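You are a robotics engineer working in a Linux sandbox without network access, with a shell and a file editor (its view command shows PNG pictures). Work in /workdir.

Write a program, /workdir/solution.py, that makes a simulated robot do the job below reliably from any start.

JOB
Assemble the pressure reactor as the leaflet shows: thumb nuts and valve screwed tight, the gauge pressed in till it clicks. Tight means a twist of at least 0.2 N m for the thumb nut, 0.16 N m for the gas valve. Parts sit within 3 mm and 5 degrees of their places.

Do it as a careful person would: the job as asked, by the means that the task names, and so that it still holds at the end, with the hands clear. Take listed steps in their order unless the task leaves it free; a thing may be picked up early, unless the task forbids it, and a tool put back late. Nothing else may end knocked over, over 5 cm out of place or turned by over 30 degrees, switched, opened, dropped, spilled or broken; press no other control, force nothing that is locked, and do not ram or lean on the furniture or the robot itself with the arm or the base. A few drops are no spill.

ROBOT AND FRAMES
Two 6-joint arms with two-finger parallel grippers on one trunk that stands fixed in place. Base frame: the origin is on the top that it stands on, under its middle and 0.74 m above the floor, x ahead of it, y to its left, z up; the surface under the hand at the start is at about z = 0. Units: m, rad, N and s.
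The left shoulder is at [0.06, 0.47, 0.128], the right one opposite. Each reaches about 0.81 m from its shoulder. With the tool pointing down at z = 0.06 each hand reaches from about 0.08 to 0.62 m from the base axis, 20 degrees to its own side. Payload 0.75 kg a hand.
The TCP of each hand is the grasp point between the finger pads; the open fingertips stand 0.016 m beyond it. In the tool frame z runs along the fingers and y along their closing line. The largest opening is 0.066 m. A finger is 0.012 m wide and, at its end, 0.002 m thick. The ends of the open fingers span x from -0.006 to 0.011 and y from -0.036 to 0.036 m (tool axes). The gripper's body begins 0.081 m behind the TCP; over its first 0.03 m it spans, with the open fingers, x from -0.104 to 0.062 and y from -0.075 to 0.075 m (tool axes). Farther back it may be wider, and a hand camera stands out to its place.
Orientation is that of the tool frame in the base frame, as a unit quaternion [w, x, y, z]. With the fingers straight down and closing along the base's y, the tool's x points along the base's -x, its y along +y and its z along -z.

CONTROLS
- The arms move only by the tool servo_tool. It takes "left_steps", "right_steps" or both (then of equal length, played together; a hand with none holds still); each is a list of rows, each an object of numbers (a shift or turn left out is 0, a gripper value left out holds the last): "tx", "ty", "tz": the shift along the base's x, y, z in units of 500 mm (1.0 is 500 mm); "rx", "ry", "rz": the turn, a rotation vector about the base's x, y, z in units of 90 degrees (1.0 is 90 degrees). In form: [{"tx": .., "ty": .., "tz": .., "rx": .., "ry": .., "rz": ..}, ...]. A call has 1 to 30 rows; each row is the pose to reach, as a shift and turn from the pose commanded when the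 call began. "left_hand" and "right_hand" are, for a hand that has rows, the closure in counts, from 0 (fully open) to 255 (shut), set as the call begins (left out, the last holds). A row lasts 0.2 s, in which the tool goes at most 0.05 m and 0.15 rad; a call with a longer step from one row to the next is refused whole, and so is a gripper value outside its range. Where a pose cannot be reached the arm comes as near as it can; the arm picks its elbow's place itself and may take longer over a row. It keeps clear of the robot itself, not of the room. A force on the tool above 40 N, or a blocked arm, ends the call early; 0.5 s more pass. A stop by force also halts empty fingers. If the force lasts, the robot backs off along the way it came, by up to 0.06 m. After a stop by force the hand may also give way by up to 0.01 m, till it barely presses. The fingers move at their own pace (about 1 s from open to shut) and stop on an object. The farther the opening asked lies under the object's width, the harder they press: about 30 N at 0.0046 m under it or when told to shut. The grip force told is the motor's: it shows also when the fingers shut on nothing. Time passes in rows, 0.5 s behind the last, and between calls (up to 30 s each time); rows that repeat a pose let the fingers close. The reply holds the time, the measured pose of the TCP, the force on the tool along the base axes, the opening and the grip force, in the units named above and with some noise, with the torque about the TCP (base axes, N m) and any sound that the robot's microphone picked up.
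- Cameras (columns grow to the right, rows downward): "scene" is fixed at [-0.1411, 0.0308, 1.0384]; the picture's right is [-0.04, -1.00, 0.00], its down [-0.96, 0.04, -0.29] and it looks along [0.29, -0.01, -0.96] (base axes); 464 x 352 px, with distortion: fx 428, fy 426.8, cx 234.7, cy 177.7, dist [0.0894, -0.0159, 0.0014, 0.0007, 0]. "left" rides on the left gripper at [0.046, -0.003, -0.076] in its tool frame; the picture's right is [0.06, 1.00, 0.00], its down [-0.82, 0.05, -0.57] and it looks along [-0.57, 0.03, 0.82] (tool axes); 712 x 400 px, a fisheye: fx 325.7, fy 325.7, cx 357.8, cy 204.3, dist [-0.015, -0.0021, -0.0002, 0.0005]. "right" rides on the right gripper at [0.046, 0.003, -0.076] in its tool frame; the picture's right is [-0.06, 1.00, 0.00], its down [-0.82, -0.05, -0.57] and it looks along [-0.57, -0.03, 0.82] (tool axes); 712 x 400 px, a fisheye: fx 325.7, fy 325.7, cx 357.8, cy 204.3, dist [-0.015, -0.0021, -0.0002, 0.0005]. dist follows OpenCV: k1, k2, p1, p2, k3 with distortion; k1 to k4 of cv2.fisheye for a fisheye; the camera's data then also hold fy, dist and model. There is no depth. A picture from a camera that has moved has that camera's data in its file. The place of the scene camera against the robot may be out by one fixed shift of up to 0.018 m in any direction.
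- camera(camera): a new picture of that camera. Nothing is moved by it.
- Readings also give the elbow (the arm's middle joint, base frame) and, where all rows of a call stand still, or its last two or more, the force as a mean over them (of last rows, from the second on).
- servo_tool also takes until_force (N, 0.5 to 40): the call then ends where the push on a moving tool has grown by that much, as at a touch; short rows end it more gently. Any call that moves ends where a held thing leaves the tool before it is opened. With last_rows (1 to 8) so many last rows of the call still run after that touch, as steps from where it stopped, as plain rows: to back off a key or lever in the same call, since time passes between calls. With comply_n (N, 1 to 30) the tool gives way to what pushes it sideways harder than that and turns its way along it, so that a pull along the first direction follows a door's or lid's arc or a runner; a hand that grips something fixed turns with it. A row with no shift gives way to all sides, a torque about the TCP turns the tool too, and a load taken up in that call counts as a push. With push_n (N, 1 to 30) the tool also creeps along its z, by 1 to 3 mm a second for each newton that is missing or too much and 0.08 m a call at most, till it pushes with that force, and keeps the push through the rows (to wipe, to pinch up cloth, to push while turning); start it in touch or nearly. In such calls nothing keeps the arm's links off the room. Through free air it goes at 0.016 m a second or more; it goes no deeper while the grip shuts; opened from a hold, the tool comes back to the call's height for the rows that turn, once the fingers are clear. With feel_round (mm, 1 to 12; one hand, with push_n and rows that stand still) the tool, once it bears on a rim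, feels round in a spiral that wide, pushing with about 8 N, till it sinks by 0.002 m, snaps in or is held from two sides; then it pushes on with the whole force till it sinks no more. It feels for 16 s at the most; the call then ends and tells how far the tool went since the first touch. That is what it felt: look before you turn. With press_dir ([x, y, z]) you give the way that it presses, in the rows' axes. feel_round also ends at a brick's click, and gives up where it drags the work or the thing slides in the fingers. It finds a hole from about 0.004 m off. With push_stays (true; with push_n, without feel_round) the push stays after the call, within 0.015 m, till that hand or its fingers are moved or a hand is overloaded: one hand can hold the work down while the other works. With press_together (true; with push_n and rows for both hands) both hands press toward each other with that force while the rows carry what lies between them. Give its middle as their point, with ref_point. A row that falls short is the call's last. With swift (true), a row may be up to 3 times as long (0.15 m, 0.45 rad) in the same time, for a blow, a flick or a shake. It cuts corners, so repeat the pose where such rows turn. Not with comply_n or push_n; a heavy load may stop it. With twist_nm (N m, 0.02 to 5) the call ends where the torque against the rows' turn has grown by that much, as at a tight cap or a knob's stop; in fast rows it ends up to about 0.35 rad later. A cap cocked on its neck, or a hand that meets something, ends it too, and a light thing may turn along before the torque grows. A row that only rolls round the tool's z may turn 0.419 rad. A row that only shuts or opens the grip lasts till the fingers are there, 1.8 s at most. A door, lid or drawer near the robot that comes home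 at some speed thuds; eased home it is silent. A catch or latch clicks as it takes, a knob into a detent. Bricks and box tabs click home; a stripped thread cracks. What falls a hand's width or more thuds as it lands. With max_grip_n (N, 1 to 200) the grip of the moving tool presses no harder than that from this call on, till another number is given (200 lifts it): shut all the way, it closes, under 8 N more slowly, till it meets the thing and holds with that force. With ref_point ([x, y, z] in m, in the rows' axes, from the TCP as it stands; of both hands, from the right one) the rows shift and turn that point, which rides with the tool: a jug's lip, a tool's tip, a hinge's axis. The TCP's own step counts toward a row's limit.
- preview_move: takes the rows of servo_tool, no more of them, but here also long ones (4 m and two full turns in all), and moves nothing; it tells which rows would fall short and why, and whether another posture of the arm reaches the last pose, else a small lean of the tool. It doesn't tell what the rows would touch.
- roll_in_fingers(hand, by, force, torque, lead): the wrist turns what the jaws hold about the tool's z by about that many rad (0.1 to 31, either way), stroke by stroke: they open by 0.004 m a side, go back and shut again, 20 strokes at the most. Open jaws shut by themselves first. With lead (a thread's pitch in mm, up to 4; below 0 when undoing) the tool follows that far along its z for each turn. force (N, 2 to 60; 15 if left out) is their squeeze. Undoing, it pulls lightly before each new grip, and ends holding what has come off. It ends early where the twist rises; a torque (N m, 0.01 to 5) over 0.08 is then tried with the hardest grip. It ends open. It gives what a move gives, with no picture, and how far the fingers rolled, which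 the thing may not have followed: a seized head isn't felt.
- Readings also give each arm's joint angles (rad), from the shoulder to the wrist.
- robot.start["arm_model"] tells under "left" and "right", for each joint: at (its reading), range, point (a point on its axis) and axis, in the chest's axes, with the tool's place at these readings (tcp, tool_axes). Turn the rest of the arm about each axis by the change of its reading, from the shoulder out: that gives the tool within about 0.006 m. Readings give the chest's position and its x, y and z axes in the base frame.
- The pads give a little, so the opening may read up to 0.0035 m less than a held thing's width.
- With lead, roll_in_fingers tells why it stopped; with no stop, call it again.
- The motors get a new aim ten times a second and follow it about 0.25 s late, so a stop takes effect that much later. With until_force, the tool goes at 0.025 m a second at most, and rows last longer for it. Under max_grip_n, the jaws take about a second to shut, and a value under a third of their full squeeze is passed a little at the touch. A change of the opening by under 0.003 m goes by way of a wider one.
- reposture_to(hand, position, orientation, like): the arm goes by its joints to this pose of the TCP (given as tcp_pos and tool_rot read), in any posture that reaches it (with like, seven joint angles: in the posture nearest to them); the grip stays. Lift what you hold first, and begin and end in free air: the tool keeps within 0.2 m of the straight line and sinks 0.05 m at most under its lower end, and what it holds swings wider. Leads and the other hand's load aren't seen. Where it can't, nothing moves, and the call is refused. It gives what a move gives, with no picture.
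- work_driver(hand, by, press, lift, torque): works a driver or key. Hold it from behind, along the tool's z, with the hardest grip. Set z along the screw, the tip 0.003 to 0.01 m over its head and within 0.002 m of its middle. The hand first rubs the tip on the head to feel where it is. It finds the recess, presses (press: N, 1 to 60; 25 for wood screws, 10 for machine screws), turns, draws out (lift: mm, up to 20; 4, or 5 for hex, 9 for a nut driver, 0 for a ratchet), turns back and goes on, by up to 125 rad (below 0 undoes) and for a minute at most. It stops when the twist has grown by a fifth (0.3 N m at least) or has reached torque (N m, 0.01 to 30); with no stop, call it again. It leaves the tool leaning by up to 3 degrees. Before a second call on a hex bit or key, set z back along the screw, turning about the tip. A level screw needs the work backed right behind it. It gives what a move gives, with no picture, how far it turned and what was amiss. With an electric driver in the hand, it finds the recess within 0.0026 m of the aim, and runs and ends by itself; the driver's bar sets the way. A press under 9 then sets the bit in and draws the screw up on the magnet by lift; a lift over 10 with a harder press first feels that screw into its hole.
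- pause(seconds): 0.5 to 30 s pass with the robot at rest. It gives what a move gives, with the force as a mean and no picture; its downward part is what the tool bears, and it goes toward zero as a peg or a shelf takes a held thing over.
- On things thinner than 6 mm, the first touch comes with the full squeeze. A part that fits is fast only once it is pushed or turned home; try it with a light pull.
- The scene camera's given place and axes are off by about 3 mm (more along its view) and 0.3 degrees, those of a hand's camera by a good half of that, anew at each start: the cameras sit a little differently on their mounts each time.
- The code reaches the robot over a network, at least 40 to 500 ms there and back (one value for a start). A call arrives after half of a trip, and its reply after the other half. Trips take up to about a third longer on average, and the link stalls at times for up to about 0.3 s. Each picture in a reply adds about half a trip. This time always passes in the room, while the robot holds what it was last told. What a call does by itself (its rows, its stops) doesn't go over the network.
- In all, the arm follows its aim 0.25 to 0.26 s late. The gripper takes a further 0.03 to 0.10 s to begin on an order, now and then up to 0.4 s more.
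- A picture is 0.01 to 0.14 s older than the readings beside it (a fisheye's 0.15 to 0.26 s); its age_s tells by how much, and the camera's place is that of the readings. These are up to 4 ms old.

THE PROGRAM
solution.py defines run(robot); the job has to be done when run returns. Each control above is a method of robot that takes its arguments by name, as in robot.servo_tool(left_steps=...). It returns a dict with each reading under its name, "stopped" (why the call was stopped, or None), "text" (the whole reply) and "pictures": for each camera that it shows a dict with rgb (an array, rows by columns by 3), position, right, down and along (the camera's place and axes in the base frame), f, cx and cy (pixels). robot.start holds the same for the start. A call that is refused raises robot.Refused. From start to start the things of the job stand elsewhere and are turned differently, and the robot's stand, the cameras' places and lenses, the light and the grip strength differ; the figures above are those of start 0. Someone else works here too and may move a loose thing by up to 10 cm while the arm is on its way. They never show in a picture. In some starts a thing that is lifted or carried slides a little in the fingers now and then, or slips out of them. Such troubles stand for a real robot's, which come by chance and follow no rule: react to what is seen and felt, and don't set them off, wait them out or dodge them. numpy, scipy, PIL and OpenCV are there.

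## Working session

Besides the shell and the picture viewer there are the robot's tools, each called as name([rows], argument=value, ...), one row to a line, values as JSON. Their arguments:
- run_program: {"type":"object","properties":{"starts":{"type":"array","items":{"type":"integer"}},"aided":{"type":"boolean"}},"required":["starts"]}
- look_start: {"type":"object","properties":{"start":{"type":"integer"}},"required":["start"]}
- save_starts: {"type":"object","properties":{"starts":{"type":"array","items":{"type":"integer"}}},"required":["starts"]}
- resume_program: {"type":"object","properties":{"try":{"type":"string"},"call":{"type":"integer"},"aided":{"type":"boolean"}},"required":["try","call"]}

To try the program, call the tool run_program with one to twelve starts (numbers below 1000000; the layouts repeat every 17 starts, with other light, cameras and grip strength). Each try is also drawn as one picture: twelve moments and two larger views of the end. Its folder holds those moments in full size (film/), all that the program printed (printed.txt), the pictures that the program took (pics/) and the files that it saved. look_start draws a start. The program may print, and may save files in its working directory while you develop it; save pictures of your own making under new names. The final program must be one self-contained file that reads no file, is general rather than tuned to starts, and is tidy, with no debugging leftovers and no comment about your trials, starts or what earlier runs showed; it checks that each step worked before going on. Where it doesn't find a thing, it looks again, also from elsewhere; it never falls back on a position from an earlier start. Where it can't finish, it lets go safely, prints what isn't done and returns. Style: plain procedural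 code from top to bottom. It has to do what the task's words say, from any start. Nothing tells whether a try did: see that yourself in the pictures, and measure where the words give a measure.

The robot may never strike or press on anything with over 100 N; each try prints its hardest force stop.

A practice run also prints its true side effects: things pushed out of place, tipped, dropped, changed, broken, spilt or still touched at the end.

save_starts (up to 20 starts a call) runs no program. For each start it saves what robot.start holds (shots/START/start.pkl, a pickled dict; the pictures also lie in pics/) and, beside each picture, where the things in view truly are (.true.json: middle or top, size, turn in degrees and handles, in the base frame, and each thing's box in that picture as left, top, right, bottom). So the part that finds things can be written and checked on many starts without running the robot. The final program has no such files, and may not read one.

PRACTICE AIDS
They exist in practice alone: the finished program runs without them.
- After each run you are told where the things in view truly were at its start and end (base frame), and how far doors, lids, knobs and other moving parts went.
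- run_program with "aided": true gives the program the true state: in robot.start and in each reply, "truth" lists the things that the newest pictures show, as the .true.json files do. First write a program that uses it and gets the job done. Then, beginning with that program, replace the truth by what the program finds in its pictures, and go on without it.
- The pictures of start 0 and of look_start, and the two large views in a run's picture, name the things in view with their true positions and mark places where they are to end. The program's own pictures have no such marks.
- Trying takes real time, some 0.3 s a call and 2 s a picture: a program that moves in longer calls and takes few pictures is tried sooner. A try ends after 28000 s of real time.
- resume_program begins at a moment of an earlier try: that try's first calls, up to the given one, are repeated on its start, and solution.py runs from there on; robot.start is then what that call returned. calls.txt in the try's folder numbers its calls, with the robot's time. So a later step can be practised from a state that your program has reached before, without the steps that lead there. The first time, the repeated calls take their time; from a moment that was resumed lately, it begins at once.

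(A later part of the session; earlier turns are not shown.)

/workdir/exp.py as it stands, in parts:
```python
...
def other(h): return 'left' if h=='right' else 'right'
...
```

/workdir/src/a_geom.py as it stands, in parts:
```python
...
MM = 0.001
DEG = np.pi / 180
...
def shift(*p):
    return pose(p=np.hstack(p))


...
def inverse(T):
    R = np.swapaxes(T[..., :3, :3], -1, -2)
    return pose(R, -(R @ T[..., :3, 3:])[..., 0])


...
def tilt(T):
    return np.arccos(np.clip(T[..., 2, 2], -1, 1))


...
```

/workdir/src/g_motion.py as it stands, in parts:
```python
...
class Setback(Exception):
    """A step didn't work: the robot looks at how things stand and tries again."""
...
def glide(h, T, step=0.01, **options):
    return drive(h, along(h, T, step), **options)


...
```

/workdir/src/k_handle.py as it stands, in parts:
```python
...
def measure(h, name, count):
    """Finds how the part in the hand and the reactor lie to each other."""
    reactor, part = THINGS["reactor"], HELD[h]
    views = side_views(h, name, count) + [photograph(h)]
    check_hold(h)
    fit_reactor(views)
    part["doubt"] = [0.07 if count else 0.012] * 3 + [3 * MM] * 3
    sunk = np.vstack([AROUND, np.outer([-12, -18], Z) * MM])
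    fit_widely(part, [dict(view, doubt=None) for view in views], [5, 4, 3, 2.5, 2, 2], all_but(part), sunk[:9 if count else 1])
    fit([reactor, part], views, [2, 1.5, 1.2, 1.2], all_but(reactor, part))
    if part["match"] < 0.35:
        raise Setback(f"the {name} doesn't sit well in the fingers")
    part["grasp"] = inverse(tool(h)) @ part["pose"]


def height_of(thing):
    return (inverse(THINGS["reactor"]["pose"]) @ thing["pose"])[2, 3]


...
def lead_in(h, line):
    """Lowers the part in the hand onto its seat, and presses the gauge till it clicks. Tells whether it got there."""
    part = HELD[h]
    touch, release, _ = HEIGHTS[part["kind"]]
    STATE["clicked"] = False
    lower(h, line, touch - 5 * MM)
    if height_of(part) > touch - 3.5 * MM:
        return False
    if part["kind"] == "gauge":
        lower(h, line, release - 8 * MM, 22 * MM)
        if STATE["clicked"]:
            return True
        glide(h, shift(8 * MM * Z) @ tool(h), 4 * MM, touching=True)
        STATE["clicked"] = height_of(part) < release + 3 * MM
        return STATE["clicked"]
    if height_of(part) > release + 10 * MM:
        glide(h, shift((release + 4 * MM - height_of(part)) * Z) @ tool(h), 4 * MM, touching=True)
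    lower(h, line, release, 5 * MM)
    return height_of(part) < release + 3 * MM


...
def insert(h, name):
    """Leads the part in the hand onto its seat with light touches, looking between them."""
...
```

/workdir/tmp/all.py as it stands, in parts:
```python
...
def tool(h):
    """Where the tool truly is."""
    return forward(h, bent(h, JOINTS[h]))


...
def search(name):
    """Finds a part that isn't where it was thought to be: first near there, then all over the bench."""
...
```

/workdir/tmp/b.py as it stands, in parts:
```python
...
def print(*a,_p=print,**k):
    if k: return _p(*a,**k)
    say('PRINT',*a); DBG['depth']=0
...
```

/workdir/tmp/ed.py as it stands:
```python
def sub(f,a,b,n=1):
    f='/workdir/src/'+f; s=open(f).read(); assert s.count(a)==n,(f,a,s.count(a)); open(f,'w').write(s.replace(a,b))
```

```bash
cd /workdir && grep -c "snap" runs/04[2-5]*/log.txt | tr '\n' ' '; grep -n "HEIGHTS =" -A3 src/*.py; grep -n "clicked" src/g_motion.py; python3 - <<'E'
import glob,re,collections
import numpy as np
D=collections.defaultdict(list)
for f in sorted(glob.glob('runs/04[2-5]*/log.txt')):
    L=open(f).read().split('\n')
    for i,l in enumerate(L):
        if ' MEASURE ' in l:
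            k=l.split('MEASURE ')[1].split(' seat')[0].split()[-1]
            p=L[i-1]
            m=re.search(r'fit#\d+ \[([^\]]*)\].* (\w+) m([\d.]+) n(\d+) d\[([^\]]*)\] r\[([^\]]*)\] e\[[^\]]*\]\s*$',p)
            q=re.search(r'(\w+) m([\d.]+) n(\d+) d\[([^\]]*)\] r\[([^\]]*)\] e\[[^\]]*\]\s*$',L[i-2])
            if not m: continue
            r=np.array(m.group(6).split(),float)+np.array(q.group(5).split(),float)
            D[m.group(2),len(m.group(1).split(','))].append((float(m.group(3)),np.hypot(*r[:2])))
for k in sorted(D):
    a=np.array(D[k]); print(k,len(a),'match',np.sort(a[:,0])[:8],np.median(a[:,0]),'turn',np.round(np.sort(a[:,1])[::-1][:8],1))
E
```

```text
runs/042_start160/log.txt:1 runs/042_start161/log.txt:1 runs/042_start163/log.txt:1 runs/042_start164/log.txt:0 runs/042_start165/log.txt:1 runs/042_start166/log.txt:1 runs/042_start167/log.txt:1 runs/042_start168/log.txt:1 runs/042_start169/log.txt:1 runs/042_start170/log.txt:1 runs/042_start172/log.txt:1 runs/042_start176/log.txt:1 runs/044_start164/log.txt:0 runs/044_start177/log.txt:1 runs/044_start178/log.txt:1 runs/044_start179/log.txt:1 runs/044_start180/log.txt:1 runs/044_start181/log.txt:1 runs/044_start182/log.txt:0 runs/044_start183/log.txt:1 runs/044_start188/log.txt:1 runs/044_start190/log.txt:1 runs/044_start191/log.txt:1 runs/044_start192/log.txt:1 runs/045_start164/log.txt:1 runs/045_start181/log.txt:1 runs/045_start182/log.txt:1 runs/045_start183/log.txt:1 src/j_plan.py:40:HEIGHTS = {"liner": (0.112, 0.056, 0.032), "lid": (0.123, 0.118, 0.117), "gasket": (0.132, 0.12, 0.112),
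src/j_plan.py-41-           "head": (0.14, 0.118, 0.118), "nut": (0.14, 0.134, 0.1265), "valve": (0.16, 0.154, 0.149),
src/j_plan.py-42-           "gauge": (0.209, 0.198, 0.198)}
src/j_plan.py-43-SEATS = {name: STUDS[NUTS.index(name)] if name in NUTS else np.eye(4) for name in PARTS}
37:    STATE["clicked"] |= "click" in reply["text"] or "snap" in reply["text"]
('gasket', 2) 27 match [0.75 0.77 0.77 0.77 0.78 0.79 0.8  0.8 ] 0.82 turn [2.  1.9 1.4 1.2 1.2 1.1 1.1 0.9]
('gasket', 3) 27 match [0.77 0.77 0.78 0.78 0.79 0.8  0.8  0.81] 0.82 turn [2.7 1.7 1.7 1.6 1.6 1.3 1.3 1.2]
('gauge', 2) 31 match [0.56 0.56 0.58 0.7  0.71 0.77 0.78 0.79] 0.84 turn [9.3 5.2 4.3 2.5 1.9 1.8 1.5 1.3]
('gauge', 3) 28 match [0.58 0.75 0.78 0.79 0.81 0.82 0.82 0.83] 0.84 turn [4.6 3.9 3.  3.  2.9 2.8 2.6 2.4]
('head', 2) 28 match [0.54 0.63 0.67 0.67 0.67 0.69 0.69 0.7 ] 0.73 turn [1.6 0.9 0.8 0.7 0.6 0.5 0.5 0.5]
('head', 3) 27 match [0.59 0.64 0.64 0.66 0.66 0.67 0.67 0.68] 0.69 turn [2.9 2.  1.1 1.  1.  0.9 0.8 0.8]
('lid', 2) 29 match [0.53 0.53 0.53 0.54 0.55 0.56 0.57 0.58] 0.61 turn [5.6 2.7 2.7 2.1 2.1 2.1 1.9 1.8]
('lid', 3) 27 match [0.57 0.58 0.58 0.58 0.6  0.6  0.6  0.6 ] 0.64 turn [6.1 4.6 4.5 3.4 3.2 3.1 3.  2.9]
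('liner', 2) 32 match [0.58 0.59 0.62 0.62 0.65 0.65 0.65 0.65] 0.685 turn [3.2 1.2 1.  0.7 0.7 0.7 0.6 0.5]
('liner', 3) 28 match [0.6  0.62 0.63 0.64 0.64 0.64 0.66 0.68] 0.7 turn [1.7 1.7 1.7 1.7 1.1 1.1 1.1 1. ]
('nut', 2) 114 match [0.63 0.63 0.63 0.64 0.64 0.64 0.65 0.65] 0.725 turn [2.8 2.7 2.3 2.2 2.2 2.1 2.  2. ]
('nut', 3) 108 match [0.64 0.66 0.66 0.66 0.67 0.67 0.67 0.67] 0.73 turn [5.  4.9 4.9 4.6 4.6 4.5 4.5 4.5]
('valve', 2) 26 match [0.61 0.61 0.65 0.66 0.67 0.68 0.68 0.68] 0.72 turn [1.8 1.7 1.4 1.3 1.2 1.  0.9 0.8]
('valve', 3) 25 match [0.6  0.64 0.65 0.66 0.67 0.67 0.68 0.69] 0.71 turn [3.2 3.2 3.  2.5 1.9 1.9 1.7 1.7]
```

```bash
cd /workdir && cat src/i_stock.py src/e_find.py
```

```text
# ---------------------------------------------------------------- taking stock

NUTS = ("first nut", "second nut", "third nut", "fourth nut")
PARTS = ("head", "gasket", "liner", "lid", *NUTS, "valve", "gauge")
SUPPORTS = dict(board=(0,), head=(0.02, 0.012, 0), gasket=(0.026, 0.012, 0))
BENCH_BOX = np.array([[-0.06, -0.48, 0], [0.6, 0.54, 0.106]])


def kind_of(name):
    return name.split()[-1]


def find_parts(names, views, box, supports=None):
    """Looks for parts in a box of space, and notes those that it finds."""
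    field = gather(views, *box, 4 * MM, joined(POLE, solids_of(THINGS.values())))
    for name in names:
        kind = kind_of(name)
        thing = find(kind, field, supports or SUPPORTS.get(kind, (0, 0.012)))
        if thing:
            THINGS[name] = thing
            if kind == "gasket" and abs(thing["pose"][2, 3] - 0.026) < 0.007:
                THINGS.setdefault("stand", body("stand", thing["pose"]))


def take_stock(views):
    """Finds the reactor, what stands round it and the parts."""
    THINGS.clear()
    field = gather(views, (0.1, -0.6, 0), (0.7, 0.4, 0.125), 8 * MM, POLE)
    for kind in ("reactor", "leaflet"):
        thing = find(kind, field, [0])
        if thing is None:
            raise Setback(f"the {kind} wasn't found")
        THINGS[kind] = thing
    find_parts(("first board", "second board", *PARTS), views, BENCH_BOX)
    feet = np.array([lowest(solids_of([thing])) for thing in THINGS.values()])
    STATE["level"] = np.median(feet[np.argsort(np.abs(feet))[:7]])
    STATE["reactor"] = THINGS["reactor"]["pose"]
    behind, beside = THINGS["leaflet"]["pose"][0, 3], THINGS["reactor"]["pose"][1, 3]
    FURNITURE["wall"] = block((0, 200), (-900, 900), (0, 900), WHITE, shift(behind + 0.13, 0, 0), False)
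    FURNITURE["equipment"] = joined(*[block((160, 900), ends, (0, 210), WHITE, shift(0, beside, 0), False)
                                      for ends in ((-900, -440), (580, 900))])


def search_round(name, place):
    """Looks for a part near the place where it was last, from several sides."""
    ring = apply(turn(2, np.arange(8) * 45 * DEG), np.array([[0.04, 0, 0.02], [0.1, 0, 0.02]])).reshape(-1, 3) + [*place[:2], 0]
    FURNITURE["unseen"] = block((-150, 150), (-150, 150), (0, 90), BLACK, shift(*place[:2], 0), False)
    views = []
    for h in sorted(HANDS, key=lambda h: norm(SHOULDER[h] - place)):
        make_way(h)
        for _ in range(3):
            views += look_at(h, ring, solids_of(THINGS.values()), (0.25, 0.31), (45, 60, 75), views)
        find_parts([name], views, (np.r_[place[:2] - 0.16, 0], np.r_[place[:2] + 0.16, 0.106]))
        if name in THINGS:
            break
    del FURNITURE["unseen"]
    axis = THINGS["reactor"]["pose"][:2, 3]
    if name not in THINGS and norm(place[:2] - axis) < 0.15:
        find_parts([name], views, (np.r_[axis - 0.08, 0.1], np.r_[axis + 0.08, 0.24]), (0.112, 0.127, 0.14))


def search(name):
    """Finds a part that isn't where it was thought to be: first near there, then all over the bench."""
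    if name in THINGS:
        search_round(name, middle(THINGS.pop(name)))
    if name not in THINGS:
        find_parts([name], [view for h in HANDS for view in sweep(h, 1)], BENCH_BOX + np.outer([-1, 1], [0.04, 0.06, 0]))
    if name not in THINGS:
        raise Setback(f"the {name} wasn't found")


# ---------------------------------------------------------------- finding things

THINGS, FURNITURE, PATTERNS = {}, {}, {}
POLE = joined(drum(46, (0, 45), STEEL, edges=False), drum(40, (45, 115), BLACK, edges=False),
              drum(22, (0, 900), BLACK, shift(0, 0, 0.09) @ turn(1, -20 * DEG), False),
              *[drum(115, (0, 22), BLACK, shift(*SHOULDER[h][:2], 0), False) for h in HANDS])


def attitudes(tilts, headings, spins=(0,)):
    t, a, s = (np.array(values) * DEG for values in grid(tilts, headings, spins))
    return turn(2, a) @ turn(1, t) @ turn(2, s)


ROUND = range(0, 360, 24)
ANY_WAY = np.vstack([attitudes([0], range(0, 360, 15)), attitudes([55, 70, 90, 108, 125], ROUND, range(0, 360, 30))])
ATTITUDES = {
    "reactor": attitudes([0], range(-40, 50, 10)), "leaflet": attitudes([0], range(-12, 13, 4)),
    "board": attitudes([0], range(-90, 90, 5)),
    "head": np.vstack([attitudes([0], range(0, 90, 10)), attitudes([15], range(0, 360, 45), (0, 30, 60))]),
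    "liner": np.vstack([attitudes([0], [0]), attitudes([90], range(0, 360, 15))]),
    "lid": np.vstack([attitudes([0, 180], [0]), attitudes([25, 155], range(0, 360, 45))]),
    "gasket": np.vstack([attitudes([0], [0]), attitudes([15, 35], range(0, 360, 45))]),
    "nut": np.vstack([attitudes([0, 180], [0]), attitudes([78, 95], ROUND)]), "valve": ANY_WAY, "gauge": ANY_WAY,
}


def marks_in(view, blur):
    """For each pixel: its likeness to the materials, and the edges near it as a tensor."""
    rgb = balanced(view["hand"], cv2.GaussianBlur(view["rgb"].astype(np.float32), None, 0.8))
    u, v = (cv2.Sobel(np.sqrt(rgb + 8), -1, *order) / 4 for order in ((1, 0), (0, 1)))
    tensor = np.stack([(u * u).sum(-1), (u * v).sum(-1), (v * v).sum(-1)], -1)
    tensor /= tensor[..., :1] + tensor[..., 2:] + 0.5
    return [cv2.GaussianBlur(maps, None, blur) for maps in (likeness(rgb)[..., WHITE:], tensor * max(1, 0.7 * blur))]


def depths_in(view, solids):
    """How far the view is free of the solids and the robot, at every fourth pixel."""
    h, camera = view["hand"], view["pose"]
    pixels = np.stack(np.meshgrid(*[np.arange(0, size, 4.0) for size in LENS[h]["size"]]), -1)
    directions = rays(h, pixels).reshape(-1, 3) @ camera[:3, :3].T
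    depth = cast(joined(solids, robot_in(view)), camera[:3, 3], directions)[0].reshape(pixels.shape[:2])
    return cv2.erode((depth.clip(max=0.6) * in_frame(h, pixels)).astype(np.float32), np.ones((3, 3)))


def gather(views, low, high, pitch, known):
    """Cuts a box into cells. For each: the level edges that the pictures show there, and the mean likeness to the materials."""
    x, y, z = (np.arange(a, b, pitch) for a, b in zip(low, high))
    sums = np.zeros((len(z), len(x) * len(y), 9), np.float32)
    layer = np.transpose(grid(x, y, [0.0])).astype(np.float32)
    for view in views:
        h, camera = view["hand"], view["pose"].astype(np.float32)
        (materials, edges), free = marks_in(view, 0.35 * pitch * LENS[h]["f"] / max(camera[2, 3], 0.15)), depths_in(view, known)
        for height, total in zip(z, sums):
            points = layer + np.float32(height * Z)
            pixels = project(h, camera, points)
            seen = np.flatnonzero(norm(points - camera[:3, 3]) < sample(free, pixels / 4))
            (a, b), (c, d) = (rate.reshape(-1, 2)[seen].T for rate in np.gradient(pixels.reshape(len(x), len(y), 2), axis=(0, 1)))
            uu, uv, vv = sample(edges, pixels[seen]).T
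            xx, yy = uu * a * a + 2 * uv * a * b + vv * b * b, uu * c * c + 2 * uv * c * d + vv * d * d
            xy, strength = uu * a * c + uv * (a * d + b * c) + vv * b * d, (uu + vv) / (xx + yy + 1e-9)
            total[seen] += np.c_[(yy - xx) * strength, -2 * xy * strength, sample(materials, pixels[seen]), np.ones_like(uu)]
    cells = (sums[..., :8] / (sums[..., 8:] + 0.7)).reshape(len(z), len(x), len(y), 8)
    dark = known[known["colour"] == BLACK]
    open_bench = np.min([distance(dark, layer + height * Z) for height in (0.03, 0.09)], 0) > 0.025
    return dict(low=np.array(low), pitch=pitch, cells=cells, views=views, open=open_bench.reshape(len(x), len(y)))


def lowest(shape):
    """The height of a shape's lowest point."""
    up, half = np.abs(shape["pose"][:, 2, :3]), shape["half"]
    down = np.where(shape["round"], norm(up[:, :2]) * half[:, 0] + up[:, 2] * half[:, 2], (up * half).sum(1))
    return (shape["pose"][:, 2, 3] - down).min()


def resting(kind, T):
    """The pose at which a thing in an attitude rests on the origin."""
    return shift(*-(T @ SHAPES[kind]["pose"][0])[:2, 3], -lowest(placed(SHAPES[kind], T))) @ T


def inner_points(kind):
    """Points spread through the solids of a kind of thing."""
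    random = np.random.default_rng(0)
    spread = [(solid, apply(solid["pose"][0], random.uniform(-0.95, 0.95, (200, 3)) * solid["half"][0])) for solid in SHAPES[kind][:, None]]
    return np.vstack([points[distance(solid, points) < 0][:24] for solid, points in spread])


def patterns(kind):
    """For each attitude of a resting thing: its pose, and the points, channels and weights that tell it in the cells."""
    if kind not in PATTERNS:
        shape, inner, PATTERNS[kind] = SHAPES[kind], inner_points(kind), []
        above, aslant = 2 * Z, apply(turn(2, np.arange(3) * 120 * DEG), np.array([[1.0, 0, 1.7]]))[:, 0]
        for T in ATTITUDES[kind]:
            T = resting(kind, T)
            solids = placed(shape, T)
            edge, tangents = outline(solids, above, norm(shape["half"][0]) / 12)
            level = (tangents[:, 0] + 1j * tangents[:, 1]) ** 2
            shown = (cast(solids, above, unit(edge - above))[0] > norm(edge - above) - 2 * MM) & (np.abs(level) > 0.6)
            edge, level = edge[shown], level[shown] / shown.sum()
            thirds = [apply(T, inner[k::3]) for k in range(3)]
            colours = np.hstack([solids["colour"][cast(solids, eye, unit(part - eye))[1]] for eye, part in zip(aslant, thirds)])
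            telling = np.where(colours == STEEL, 0.2, 1)
            PATTERNS[kind].append((T, np.vstack([edge, edge, *thirds]), np.r_[np.repeat([0, 1], len(edge)), np.maximum(colours, WHITE)],
                                   np.r_[level.real, level.imag, 0.6 * telling / telling.sum()]))
    return PATTERNS[kind]


def guesses(kind, field, supports):
    """Poses on the supports at which a kind of thing may rest, with their scores, best first."""
    cells, pitch = field["cells"], field["pitch"]
    cue = cv2.blur(cells[..., max(SHAPES[kind]["colour"][0], WHITE)].max(0), (2, 2))
    if kind in ("gasket", "gauge"):
        cue = 4 * cv2.blur(cue * field["open"], (13, 13))
    if kind == "gauge":
        cue += 8 * cv2.blur(cells[:6, ..., BLACK].mean(0), (13, 13)) * cv2.blur(field["open"] * 1.0, (9, 9))
        cue *= 0.3 + cv2.dilate(cells[..., BRASS].max(0) * field["open"], np.ones((25, 25)))
    spots = np.argwhere(cue > 0.25)
    spots = spots[np.argsort(-cue[tuple(spots.T)])[:400000 // len(ATTITUDES[kind])]]
    found, starts = [], (spots @ cells.strides[1:3])[:, None] // 4
    for T, points, channels, weights in patterns(kind) if len(spots) else []:
        for support in supports:
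            steps = np.round((points + Z * (support - field["low"][2])) / pitch).astype(int)[:, [2, 0, 1]]
            use = (steps[:, 0] >= 0) & (steps[:, 0] < len(cells))
            scores = cells.take(starts + (steps @ cells.strides[:3] // 4 + channels)[use], mode="clip") @ weights[use]
            for _ in range(6):
                best = scores.argmax()
                found.append((scores[best], np.r_[field["low"][:2] + spots[best] * pitch, support], T))
                scores[np.abs(spots - spots[best]).max(1) * pitch < 0.02] = -1
    return ((score, shift(spot) @ T) for score, spot, T in sorted(found, key=lambda guess: -guess[0]))


def nearest_views(thing, views, count):
    """The pictures that show a thing best."""
    points, others = apply(thing["pose"], inner_points(thing["kind"])[::3]), [t for t in THINGS.values() if t is not thing]
    shown = [sight(view, points, joined(solids_of(others), robot_in(view)))[1].mean() / norm(view["pose"][:3, 3] - points[0])
             for view in views]
    return [views[k] for k in np.argsort(shown)[::-1][:count] if shown[k] > 0]


def resting_doubt(T, shifts=5 * MM):
    """A thing that stands on its foot or its head can't lean."""
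    lean = 0.015 if abs(T[2, 2]) > 0.995 else 0.15
    return [lean, lean, 0.2, shifts, shifts, 0.6 * shifts]


def find(kind, field, supports):
    """The thing of this kind that best fits the pictures and isn't where a known thing is; None if none does."""
    known, points = joined(POLE, solids_of(THINGS.values())), inner_points(kind)
    blurs = [6, 4, 3, 2, 1.5, 1.5] if field["pitch"] > 5 * MM else [3, 2.5, 2, 1.5, 1.2, 1.2]
    tried, rivals = [], []
    for score, T in guesses(kind, field, supports):
        enough = any(rival["match"] > 0.56 and (len(tried) >= 6 or score < 0.7 * rival["score"]) for rival in rivals)
        if enough or len(tried) == 20 or score < 0.25:
            break
        new = all(norm(apply(T, points) - other).mean() > min(0.4 * norm(points.std(0)), 0.02) for other in tried)
        if new and (distance(known, apply(T, points)) < -MM).mean() < 0.15:
            tried.append(apply(T, points))
            thing = dict(body(kind, T, resting_doubt(T, 1.3 * field["pitch"])), score=score)
            fit([thing], nearest_views(thing, field["views"], 6), blurs, THINGS.values())
            if thing["match"] > 0.48 and (distance(known, apply(thing["pose"], points)) < -2 * MM).mean() < 0.15:
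                rivals.append(thing)
    most = max([thing["shown"] for thing in rivals], default=1)
    return max(rivals, key=lambda thing: (thing["match"] - 0.35) * (thing["shown"] / most) ** 0.5 + 0.7 * thing["score"], default=None)
```

```bash
cd /workdir && cp -r src src_bak_045 && python3 - <<'E'
import sys; sys.path.insert(0,'tmp')
from ed import sub
sub('k_handle.py','''    """Finds how the part in the hand and the reactor lie to each other."""
''','''    """Finds how the part in the hand and the reactor lie to each other; from two sides if it seems to have tipped."""
''')
sub('k_handle.py','''    if part["match"] < 0.35:
        raise Setback(f"the {name} doesn't sit well in the fingers")
    part["grasp"] = inverse(tool(h)) @ part["pose"]
''','''    seen, part["pose"] = part["pose"], tool(h) @ part["grasp"]
    if not count and tilt(inverse(part["pose"]) @ seen) > 3.3 * DEG:
        return measure(h, name, 2)
    if part["match"] < (0.62 if count and name == "gauge" else 0.35):
        raise Setback(f"the {name} doesn't sit well in the fingers")
    part.update(pose=seen, grasp=inverse(tool(h)) @ seen)
''')
sub('k_handle.py','''        glide(h, shift(8 * MM * Z) @ tool(h), 4 * MM, touching=True)
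''','''        glide(h, shift(max(release + 9 * MM - height_of(part), 0) * Z) @ tool(h), 4 * MM, touching=True)
''')
E
cat src/g_motion.py src/l_screw.py
```

```text
# ---------------------------------------------------------------- moving the arms

COMMAND, REACHED, BIAS, WAY = {}, {}, {}, {}
IN_STEP = set()
ROW_NAMES, ROW_UNITS = ("rx", "ry", "rz", "tx", "ty", "tz"), np.repeat([np.pi / 2, 0.5], 3)


class Setback(Exception):
    """A step didn't work: the robot looks at how things stand and tries again."""


def joints_for(h, q, T):
    """Joint readings, refined by a finer reading of the tool's pose."""
    F, weights = forward(h, q), np.repeat([1 / 0.0006, 1 / 0.0001], 3)
    A = np.vstack([jacobian(h, q, F[:3, 3]) * weights[:, None], np.eye(6) / 0.001])
    return q + np.linalg.lstsq(A, np.r_[difference(T, F) * weights, np.zeros(6)], rcond=None)[0]


def take_readings(reply):
    STATE["reply"] = reply
    for h in HANDS:
        T = pose(Rotation.from_quat(np.roll(reply[h + "_tool_rot"], -1)).as_matrix(), reply[h + "_tcp_pos"])
        JOINTS[h], OPENING[h] = joints_for(h, np.delete(reply[h + "_joint angles"], 2), T), reply[h + "_opening"]
        if HELD[h]:
            HELD[h]["pose"] = tool(h) @ HELD[h]["grasp"]


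def call(control, **arguments):
    try:
        reply = getattr(STATE["robot"], control)(**arguments)
    except STATE["robot"].Refused as refusal:
        IN_STEP.clear()
        raise Setback(f"{control} was refused: {refusal}")
    take_readings(reply)
    STATE["clicked"] |= "click" in reply["text"] or "snap" in reply["text"]
    return reply


def friction(h, q):
    """How far each joint lags behind its aim while it moves."""
    return (np.array([0.18, 0.3, 0.42, 0.2, 0.22, 0.18]) + np.abs(weight_torque(h, q)) * [0, 0.125, 0, 0, 0, 0]) * DEG


def droop(h, q):
    return weight_torque(h, q) * [0, 0.23, 0.1, 0, 0, 0] * DEG


def draw_away(h):
    """Moves a hand that is too near the robot's body a little farther from it."""
    q, balls = JOINTS[h], hand_balls(OPENING[h])
    steps = 0.01 * np.array([X, -X, -Y, -Z]) @ np.eye(3, 6)
    for _ in range(15):
        if own_room(h, q[None], balls)[0] < 3 * MM:
            q = q + steps[own_room(h, q + steps, balls).argmax()]
    if q is not JOINTS[h]:
        send(h, between(h, [COMMAND[h], q + np.sign(q - JOINTS[h]) * friction(h, q) - droop(h, q)])[1:])


def get_in_step(h):
    """Commands the posture that the arm has, so that the pose that rows start from is known exactly."""
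    if h in COMMAND:
        draw_away(h)
    q = JOINTS[h] - droop(h, JOINTS[h])
    T = forward(h, q)
    call("reposture_to", hand=h, position=T[:3, 3].tolist(), like=np.insert(q, 2, 0).tolist(),
         orientation=np.roll(Rotation.from_matrix(T[:3, :3]).as_quat(), 1).tolist())
    COMMAND[h], REACHED[h], BIAS[h], WAY[h] = q, JOINTS[h], np.zeros(6), np.zeros(6)
    IN_STEP.add(h)


def send(h, aims, **options):
    """Plays joint aims as rows. Tells whether they all ran."""
    rows = difference(forward(h, np.array(aims)), forward(h, COMMAND[h])) / ROW_UNITS
    reply = call("servo_tool", **{h + "_steps": [dict(zip(ROW_NAMES, row)) for row in rows.tolist()]}, **options)
    cut_short = bool(reply["stopped"]) or "out of reach" in reply["text"]
    COMMAND[h], REACHED[h] = JOINTS[h] if cut_short else aims[-1], JOINTS[h]
    if cut_short:
        IN_STEP.clear()
    if "robot's body" in reply["text"]:
        expected = own_room(h, JOINTS[h][None], hand_balls(OPENING[h]))[0]
        STATE["caution"] += (max(expected, 0) + 2 * MM) * (expected < 0.02)
    if "left the tool" in str(reply["stopped"]):
        raise Setback("a part slipped out of the fingers")
    return not cut_short


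def drive(h, path, touching=False, **options):
    """Leads the joints along a path of readings, aiming past it by the lag that friction and weight cause."""
    start = last = JOINTS[h]
    lead = np.clip(COMMAND[h] - start + droop(h, start) - BIAS[h], -friction(h, start), friction(h, start))
    aims = []
    for q in path:
        lead = np.where(np.abs(q - last) > 0.04 * DEG, np.sign(q - last) * friction(h, q), lead)
        aims.append(q + lead - droop(h, q) + BIAS[h])
        last = q
    aims, WAY[h] = between(h, [COMMAND[h], *aims], 0.047)[1:], lead / friction(h, last)
    if not all(send(h, aims[k:k + 30], **options) for k in range(0, len(aims), 30)):
        return False
    if not touching:
        q, limit = JOINTS[h], friction(h, JOINTS[h])
        lag = COMMAND[h] - q + droop(h, q) - BIAS[h]
        went = (q - start) * np.sign(lead) > 0.15 * DEG
        BIAS[h] = 0.85 * BIAS[h] + np.where(went, 0.45 * (lag - lead), 0.5 * (lag - 0.9 * np.clip(lag, -limit, limit)))
        if np.abs(BIAS[h]).max() > 2.5 * DEG:
            IN_STEP.discard(h)
            return False
    return True


def travel(h, goal, **options):
    """Takes the arm through free air to a posture."""
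    for _ in range(2):
        if h not in IN_STEP:
            get_in_step(h)
        path = None if np.isnan(goal).any() else route(h, goal)
        if path is None:
            raise Setback(f"the {h} arm has no free way")
        if drive(h, [path[:2].mean(0), *path[1:], goal], **options):
            return
    raise Setback(f"the {h} arm was held up on its way")


def along(h, T, step):
    """Postures along the straight line from the tool's pose to another."""
    start, way = tool(h), difference(T, tool(h))
    rows = int(max(norm(way[3:]) / step, norm(way[:3]) / 0.08)) + 1
    path = reading(h, np.array([nudged(start, way * (k + 1) / rows, start[:3, 3]) for k in range(rows)]))
    if np.isnan(path).any():
        raise Setback(f"the {h} arm is at the end of its reach")
    return path


def glide(h, T, step=0.01, **options):
    return drive(h, along(h, T, step), **options)


def miss_at(h, T, point):
    """The turn, and the shift of a point on the tool, that are left to a pose."""
    return difference(T @ shift(point), tool(h) @ shift(point))


def nudge(h, T, point=(0, 0, 0), step=5 * MM):
    """One short step toward a pose, aimed for a point on the tool. Joints that needn't turn are eased, so that they stay."""
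    q, miss, weights = JOINTS[h], miss_at(h, T, point), np.repeat([1 / (0.5 * DEG), 1 / (0.15 * MM)], 3)
    miss = np.r_[0.5 * miss[:3], 0.6 * miss[3:5], np.clip(0.8 * miss[5], -step, step)]
    A, drag = jacobian(h, bent(h, q), (tool(h) @ shift(point))[:3, 3]) * weights[:, None], friction(h, q)
    change, least = np.zeros(6), np.array([0.03, 0.03, 0.06, 0.1, 0.06, 0.3]) * DEG
    for _ in range(3):
        reluctance = np.where(change * WAY[h] < 0, drag / (0.35 * DEG) ** 2, 1 / (3 * DEG))
        change = np.linalg.lstsq(np.vstack([A, np.diag(reluctance)]), np.r_[miss * weights, np.zeros(6)], rcond=None)[0]
    way = np.where(np.abs(change) > least, np.sign(change), 0.5 * WAY[h])
    aim = COMMAND[h] + q - REACHED[h] + change + 0.7 * (way - WAY[h]) * drag
    WAY[h] = way
    if not send(h, between(h, [COMMAND[h], aim], 0.047)[1:]):
        raise Setback(f"the {h} hand met something")


def settle(h, T, across=1 * MM, height=1.5 * MM, point=(0, 0, 0)):
    """Brings the tool to a pose near by, with corrections till it is within the bounds."""
    if norm(miss_at(h, T, point)[3:]) > 6 * MM and not glide(h, T):
        raise Setback(f"the {h} hand met something")
    for _ in range(5):
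        miss = miss_at(h, T, point)
        if norm(miss[3:5]) < across and abs(miss[5]) < height and norm(miss[:3]) < 1.5 * DEG:
            return
        nudge(h, T, point)
        if norm(np.array(STATE["reply"][h + "_contact_force"])) > 20:
            return


def eased(h):
    """The aim at which no joint is pressed to turn either way."""
    WAY[h] = np.zeros(6)
    return JOINTS[h] - droop(h, JOINTS[h]) + BIAS[h]


def ease_off(h):
    send(h, between(h, [COMMAND[h], eased(h)], 0.047)[1:])


def jaws(h, opening):
    """The option that sets the fingers to an opening."""
    return {h + "_hand": int(np.clip((0.066 - opening) / 0.000262, 0, 255))}


def set_fingers(h, opening):
    send(h, [COMMAND[h]], **jaws(h, opening))


def poised(position, heading, slope=66 * DEG):
    """Tool poses whose camera looks along a heading and down by a slope; at 66 degrees the fingers point down."""
    return pose(p=position) @ turn(2, heading) @ turn(1, slope - 66 * DEG) @ DOWN


def park(h):
    """Takes a hand up and aside, out of the other's way."""
    side = -SIGN[h]
    if norm(tool(h)[:3, 3] - [0.17, side * 0.31, 0.27]) > 0.02:
        travel(h, reading(h, poised([0.17, side * 0.31, 0.27], -side * 30 * DEG)))
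    if not HELD[h] and OPENING[h] < 0.06:
        set_fingers(h, 0.066)


def make_way(h):
    """Parks the other hand, and this one before it if it is in the way."""
    try:
        park(OTHER[h])
    except Setback:
        park(h)
        park(OTHER[h])


# ---------------------------------------------------------------- screwing

# For turning a part: the fingertips' height, and how far it surely runs free (rad).
THREADS = dict(nut=(0.148, 36.6), valve=(0.181, 18.0))
TURNED = {name: 0.0 for name in PARTS}
FULL_ROLL, FINE_ROLL, PITCH, KNOB = 2.7, 0.1, 1.25 * MM, 25.2 * MM
# Twists as the wrist feels them, with about 0.03 N m of its own friction. FIRM will do where the fingers can't give more.
SNUG, FIRM, TIGHT = 0.075, 0.235, 0.27
# The pads' middle lies beside the wrist's axis: a hold there is firmer on a knob, but serves only for short turns.
FIRM_HOLD = shift(-2 * MM, 0, 1.5 * MM)


def upright(h, tips):
    """The posture with the fingertips at a place, and the tool as near to upright as the arm's reach allows."""
    outward = tips - SHOULDER[h]
    leans = turn(2, np.arctan2(outward[1], outward[0])) @ turn(1, -np.arange(0, 14, 0.5) * DEG)
    q = reading(h, shift(tips) @ leans @ DOWN @ shift(0, 0, -0.016))
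    return q[np.argmax(q[:, 2] > UPPER_BEND + 19 * DEG)]


def rolled(h, q, roll):
    """The tool's pose in a posture, with the wrist at a roll, counted clockwise."""
    return forward(h, bent(h, np.r_[q[:5], SIGN[h] * roll]))


def roll_of(h):
    return SIGN[h] * JOINTS[h][5]


def spin(h, angle, drop=0.0, **options):
    """Rolls the wrist, with the other joints eased but for a light push down."""
    start = eased(h)
    start[:5] += np.linalg.lstsq(jacobian(h, start, tool(h)[:3, 3])[:, :5], np.r_[np.zeros(5), -drop], rcond=None)[0]
    start[5] = COMMAND[h][5]
    rolls = np.linspace(0, SIGN[h] * angle, int(abs(angle) / 0.38) + 2)[1:]
    if not send(h, [*between(h, [COMMAND[h], start], 0.047)[1:], *start + np.outer(rolls, np.eye(6)[5])], **options):
        raise Setback(f"the {h} wrist was held up")


def twist_felt(h):
    """The torque with which the work resists a clockwise turn."""
    return -np.dot(STATE["reply"][h + "_wrist_torque"], forward(h, JOINTS[h])[:3, 2])


def first_roll(h, name, q):
    """The roll at which a stroke begins: far back, and for the valve square to its flats."""
    if name != "valve":
        return -FULL_ROLL
    ahead = yaw(rolled(h, q, -FULL_ROLL) @ DOWN) - yaw(seat_of(name) @ SEATED[name])
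    return -FULL_ROLL + ahead % np.pi


def stroke(h, name, torque):
    """Turns the part between the fingers as far as the wrist goes, or till it resists with the torque. Tells if it did."""
    free, step, most, centre = THREADS[kind_of(name)][1], FINE_ROLL, 0, tool(h)[:2, 3]
    while roll_of(h) < FULL_ROLL - 0.05 and norm(tool(h)[:2, 3] - centre) < 4 * MM:
        before = roll_of(h)
        spin(h, min(step, FULL_ROLL - before), 3 * MM, twist_nm=0.6)
        felt, gone = twist_felt(h), roll_of(h) - before
        TURNED[name] += gone
        height = max(SEATED[name][2, 3] - PITCH * gone / (2 * np.pi), HEIGHTS[kind_of(name)][2])
        set_seated(name, shift(height * Z) @ turn(2, yaw(SEATED[name]) - gone))
        most = max(most, felt)
        sliding = most > FIRM and felt < most - 0.06
        if sliding or felt > (torque if TURNED[name] > free else TIGHT):
            return True
        step = FINE_ROLL if felt > 0.15 else max(free - TURNED[name], 3 * FINE_ROLL if torque == SNUG else FINE_ROLL)
    return False


def screw(name, torque):
    """Turns a nut or the valve down, stroke by stroke, till it resists with the torque. Gives the hand that did it."""
    if name not in SEATED:
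        put_on(name)
    (height, free), clear = THREADS[kind_of(name)], 0.036 * Z
    tips = seat_of(name)[:3, 3] + height * Z
    h = STATE["hand"] = min(HANDS, key=lambda h: norm(SHOULDER[h] - tips))
    make_way(h)
    q = upright(h, tips + clear)
    travel(h, np.r_[q[:5], SIGN[h] * first_roll(h, name, q)], **jaws(h, KNOB + 16 * MM))
    fit_reactor([photograph(h)])
    tips = (seat_of(name) @ shift(height * Z))[:3, 3]
    try:
        for _ in range(16):
            q, hold = upright(h, tips), FIRM_HOLD if name in NUTS and TURNED[name] > free else np.eye(4)
            settle(h, rolled(h, q, roll_of(h)) @ hold, 1.2 * MM, 1.5 * MM, 0.016 * Z)
            if not grip(h, KNOB):
                set_seated(name, None)
                raise Setback(f"the fingers missed the {name}")
            tight = stroke(h, name, torque)
            if TURNED[name] < free:
                tips[:2] += np.clip(0.5 * ((tool(h) @ shift(0.016 * Z))[:2, 3] - tips[:2]), -0.5 * MM, 0.5 * MM)
            ease_off(h)
            set_fingers(h, KNOB + 16 * MM)
            if tight:
                return h
            if name == "valve":
                glide(h, rolled(h, upright(h, tips + 0.02 * Z), roll_of(h)))
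            spin(h, first_roll(h, name, q) - roll_of(h))
        raise Setback(f"the {name} doesn't get tight")
    finally:
        if OPENING[h] < KNOB + 10 * MM:
            ease_off(h)
            set_fingers(h, KNOB + 16 * MM)
        glide(h, rolled(h, upright(h, tips + clear), roll_of(h)), touching=True)


def screw_down(name, torque):
    """Screws a part to its seat, and looks whether it has gone all the way."""
    h = screw(name, torque)
    set_seated(name, None)
    if not sits_right(h, name, HEIGHTS[kind_of(name)][2]):
        raise Setback(f"the {name} isn't down on its seat")
```

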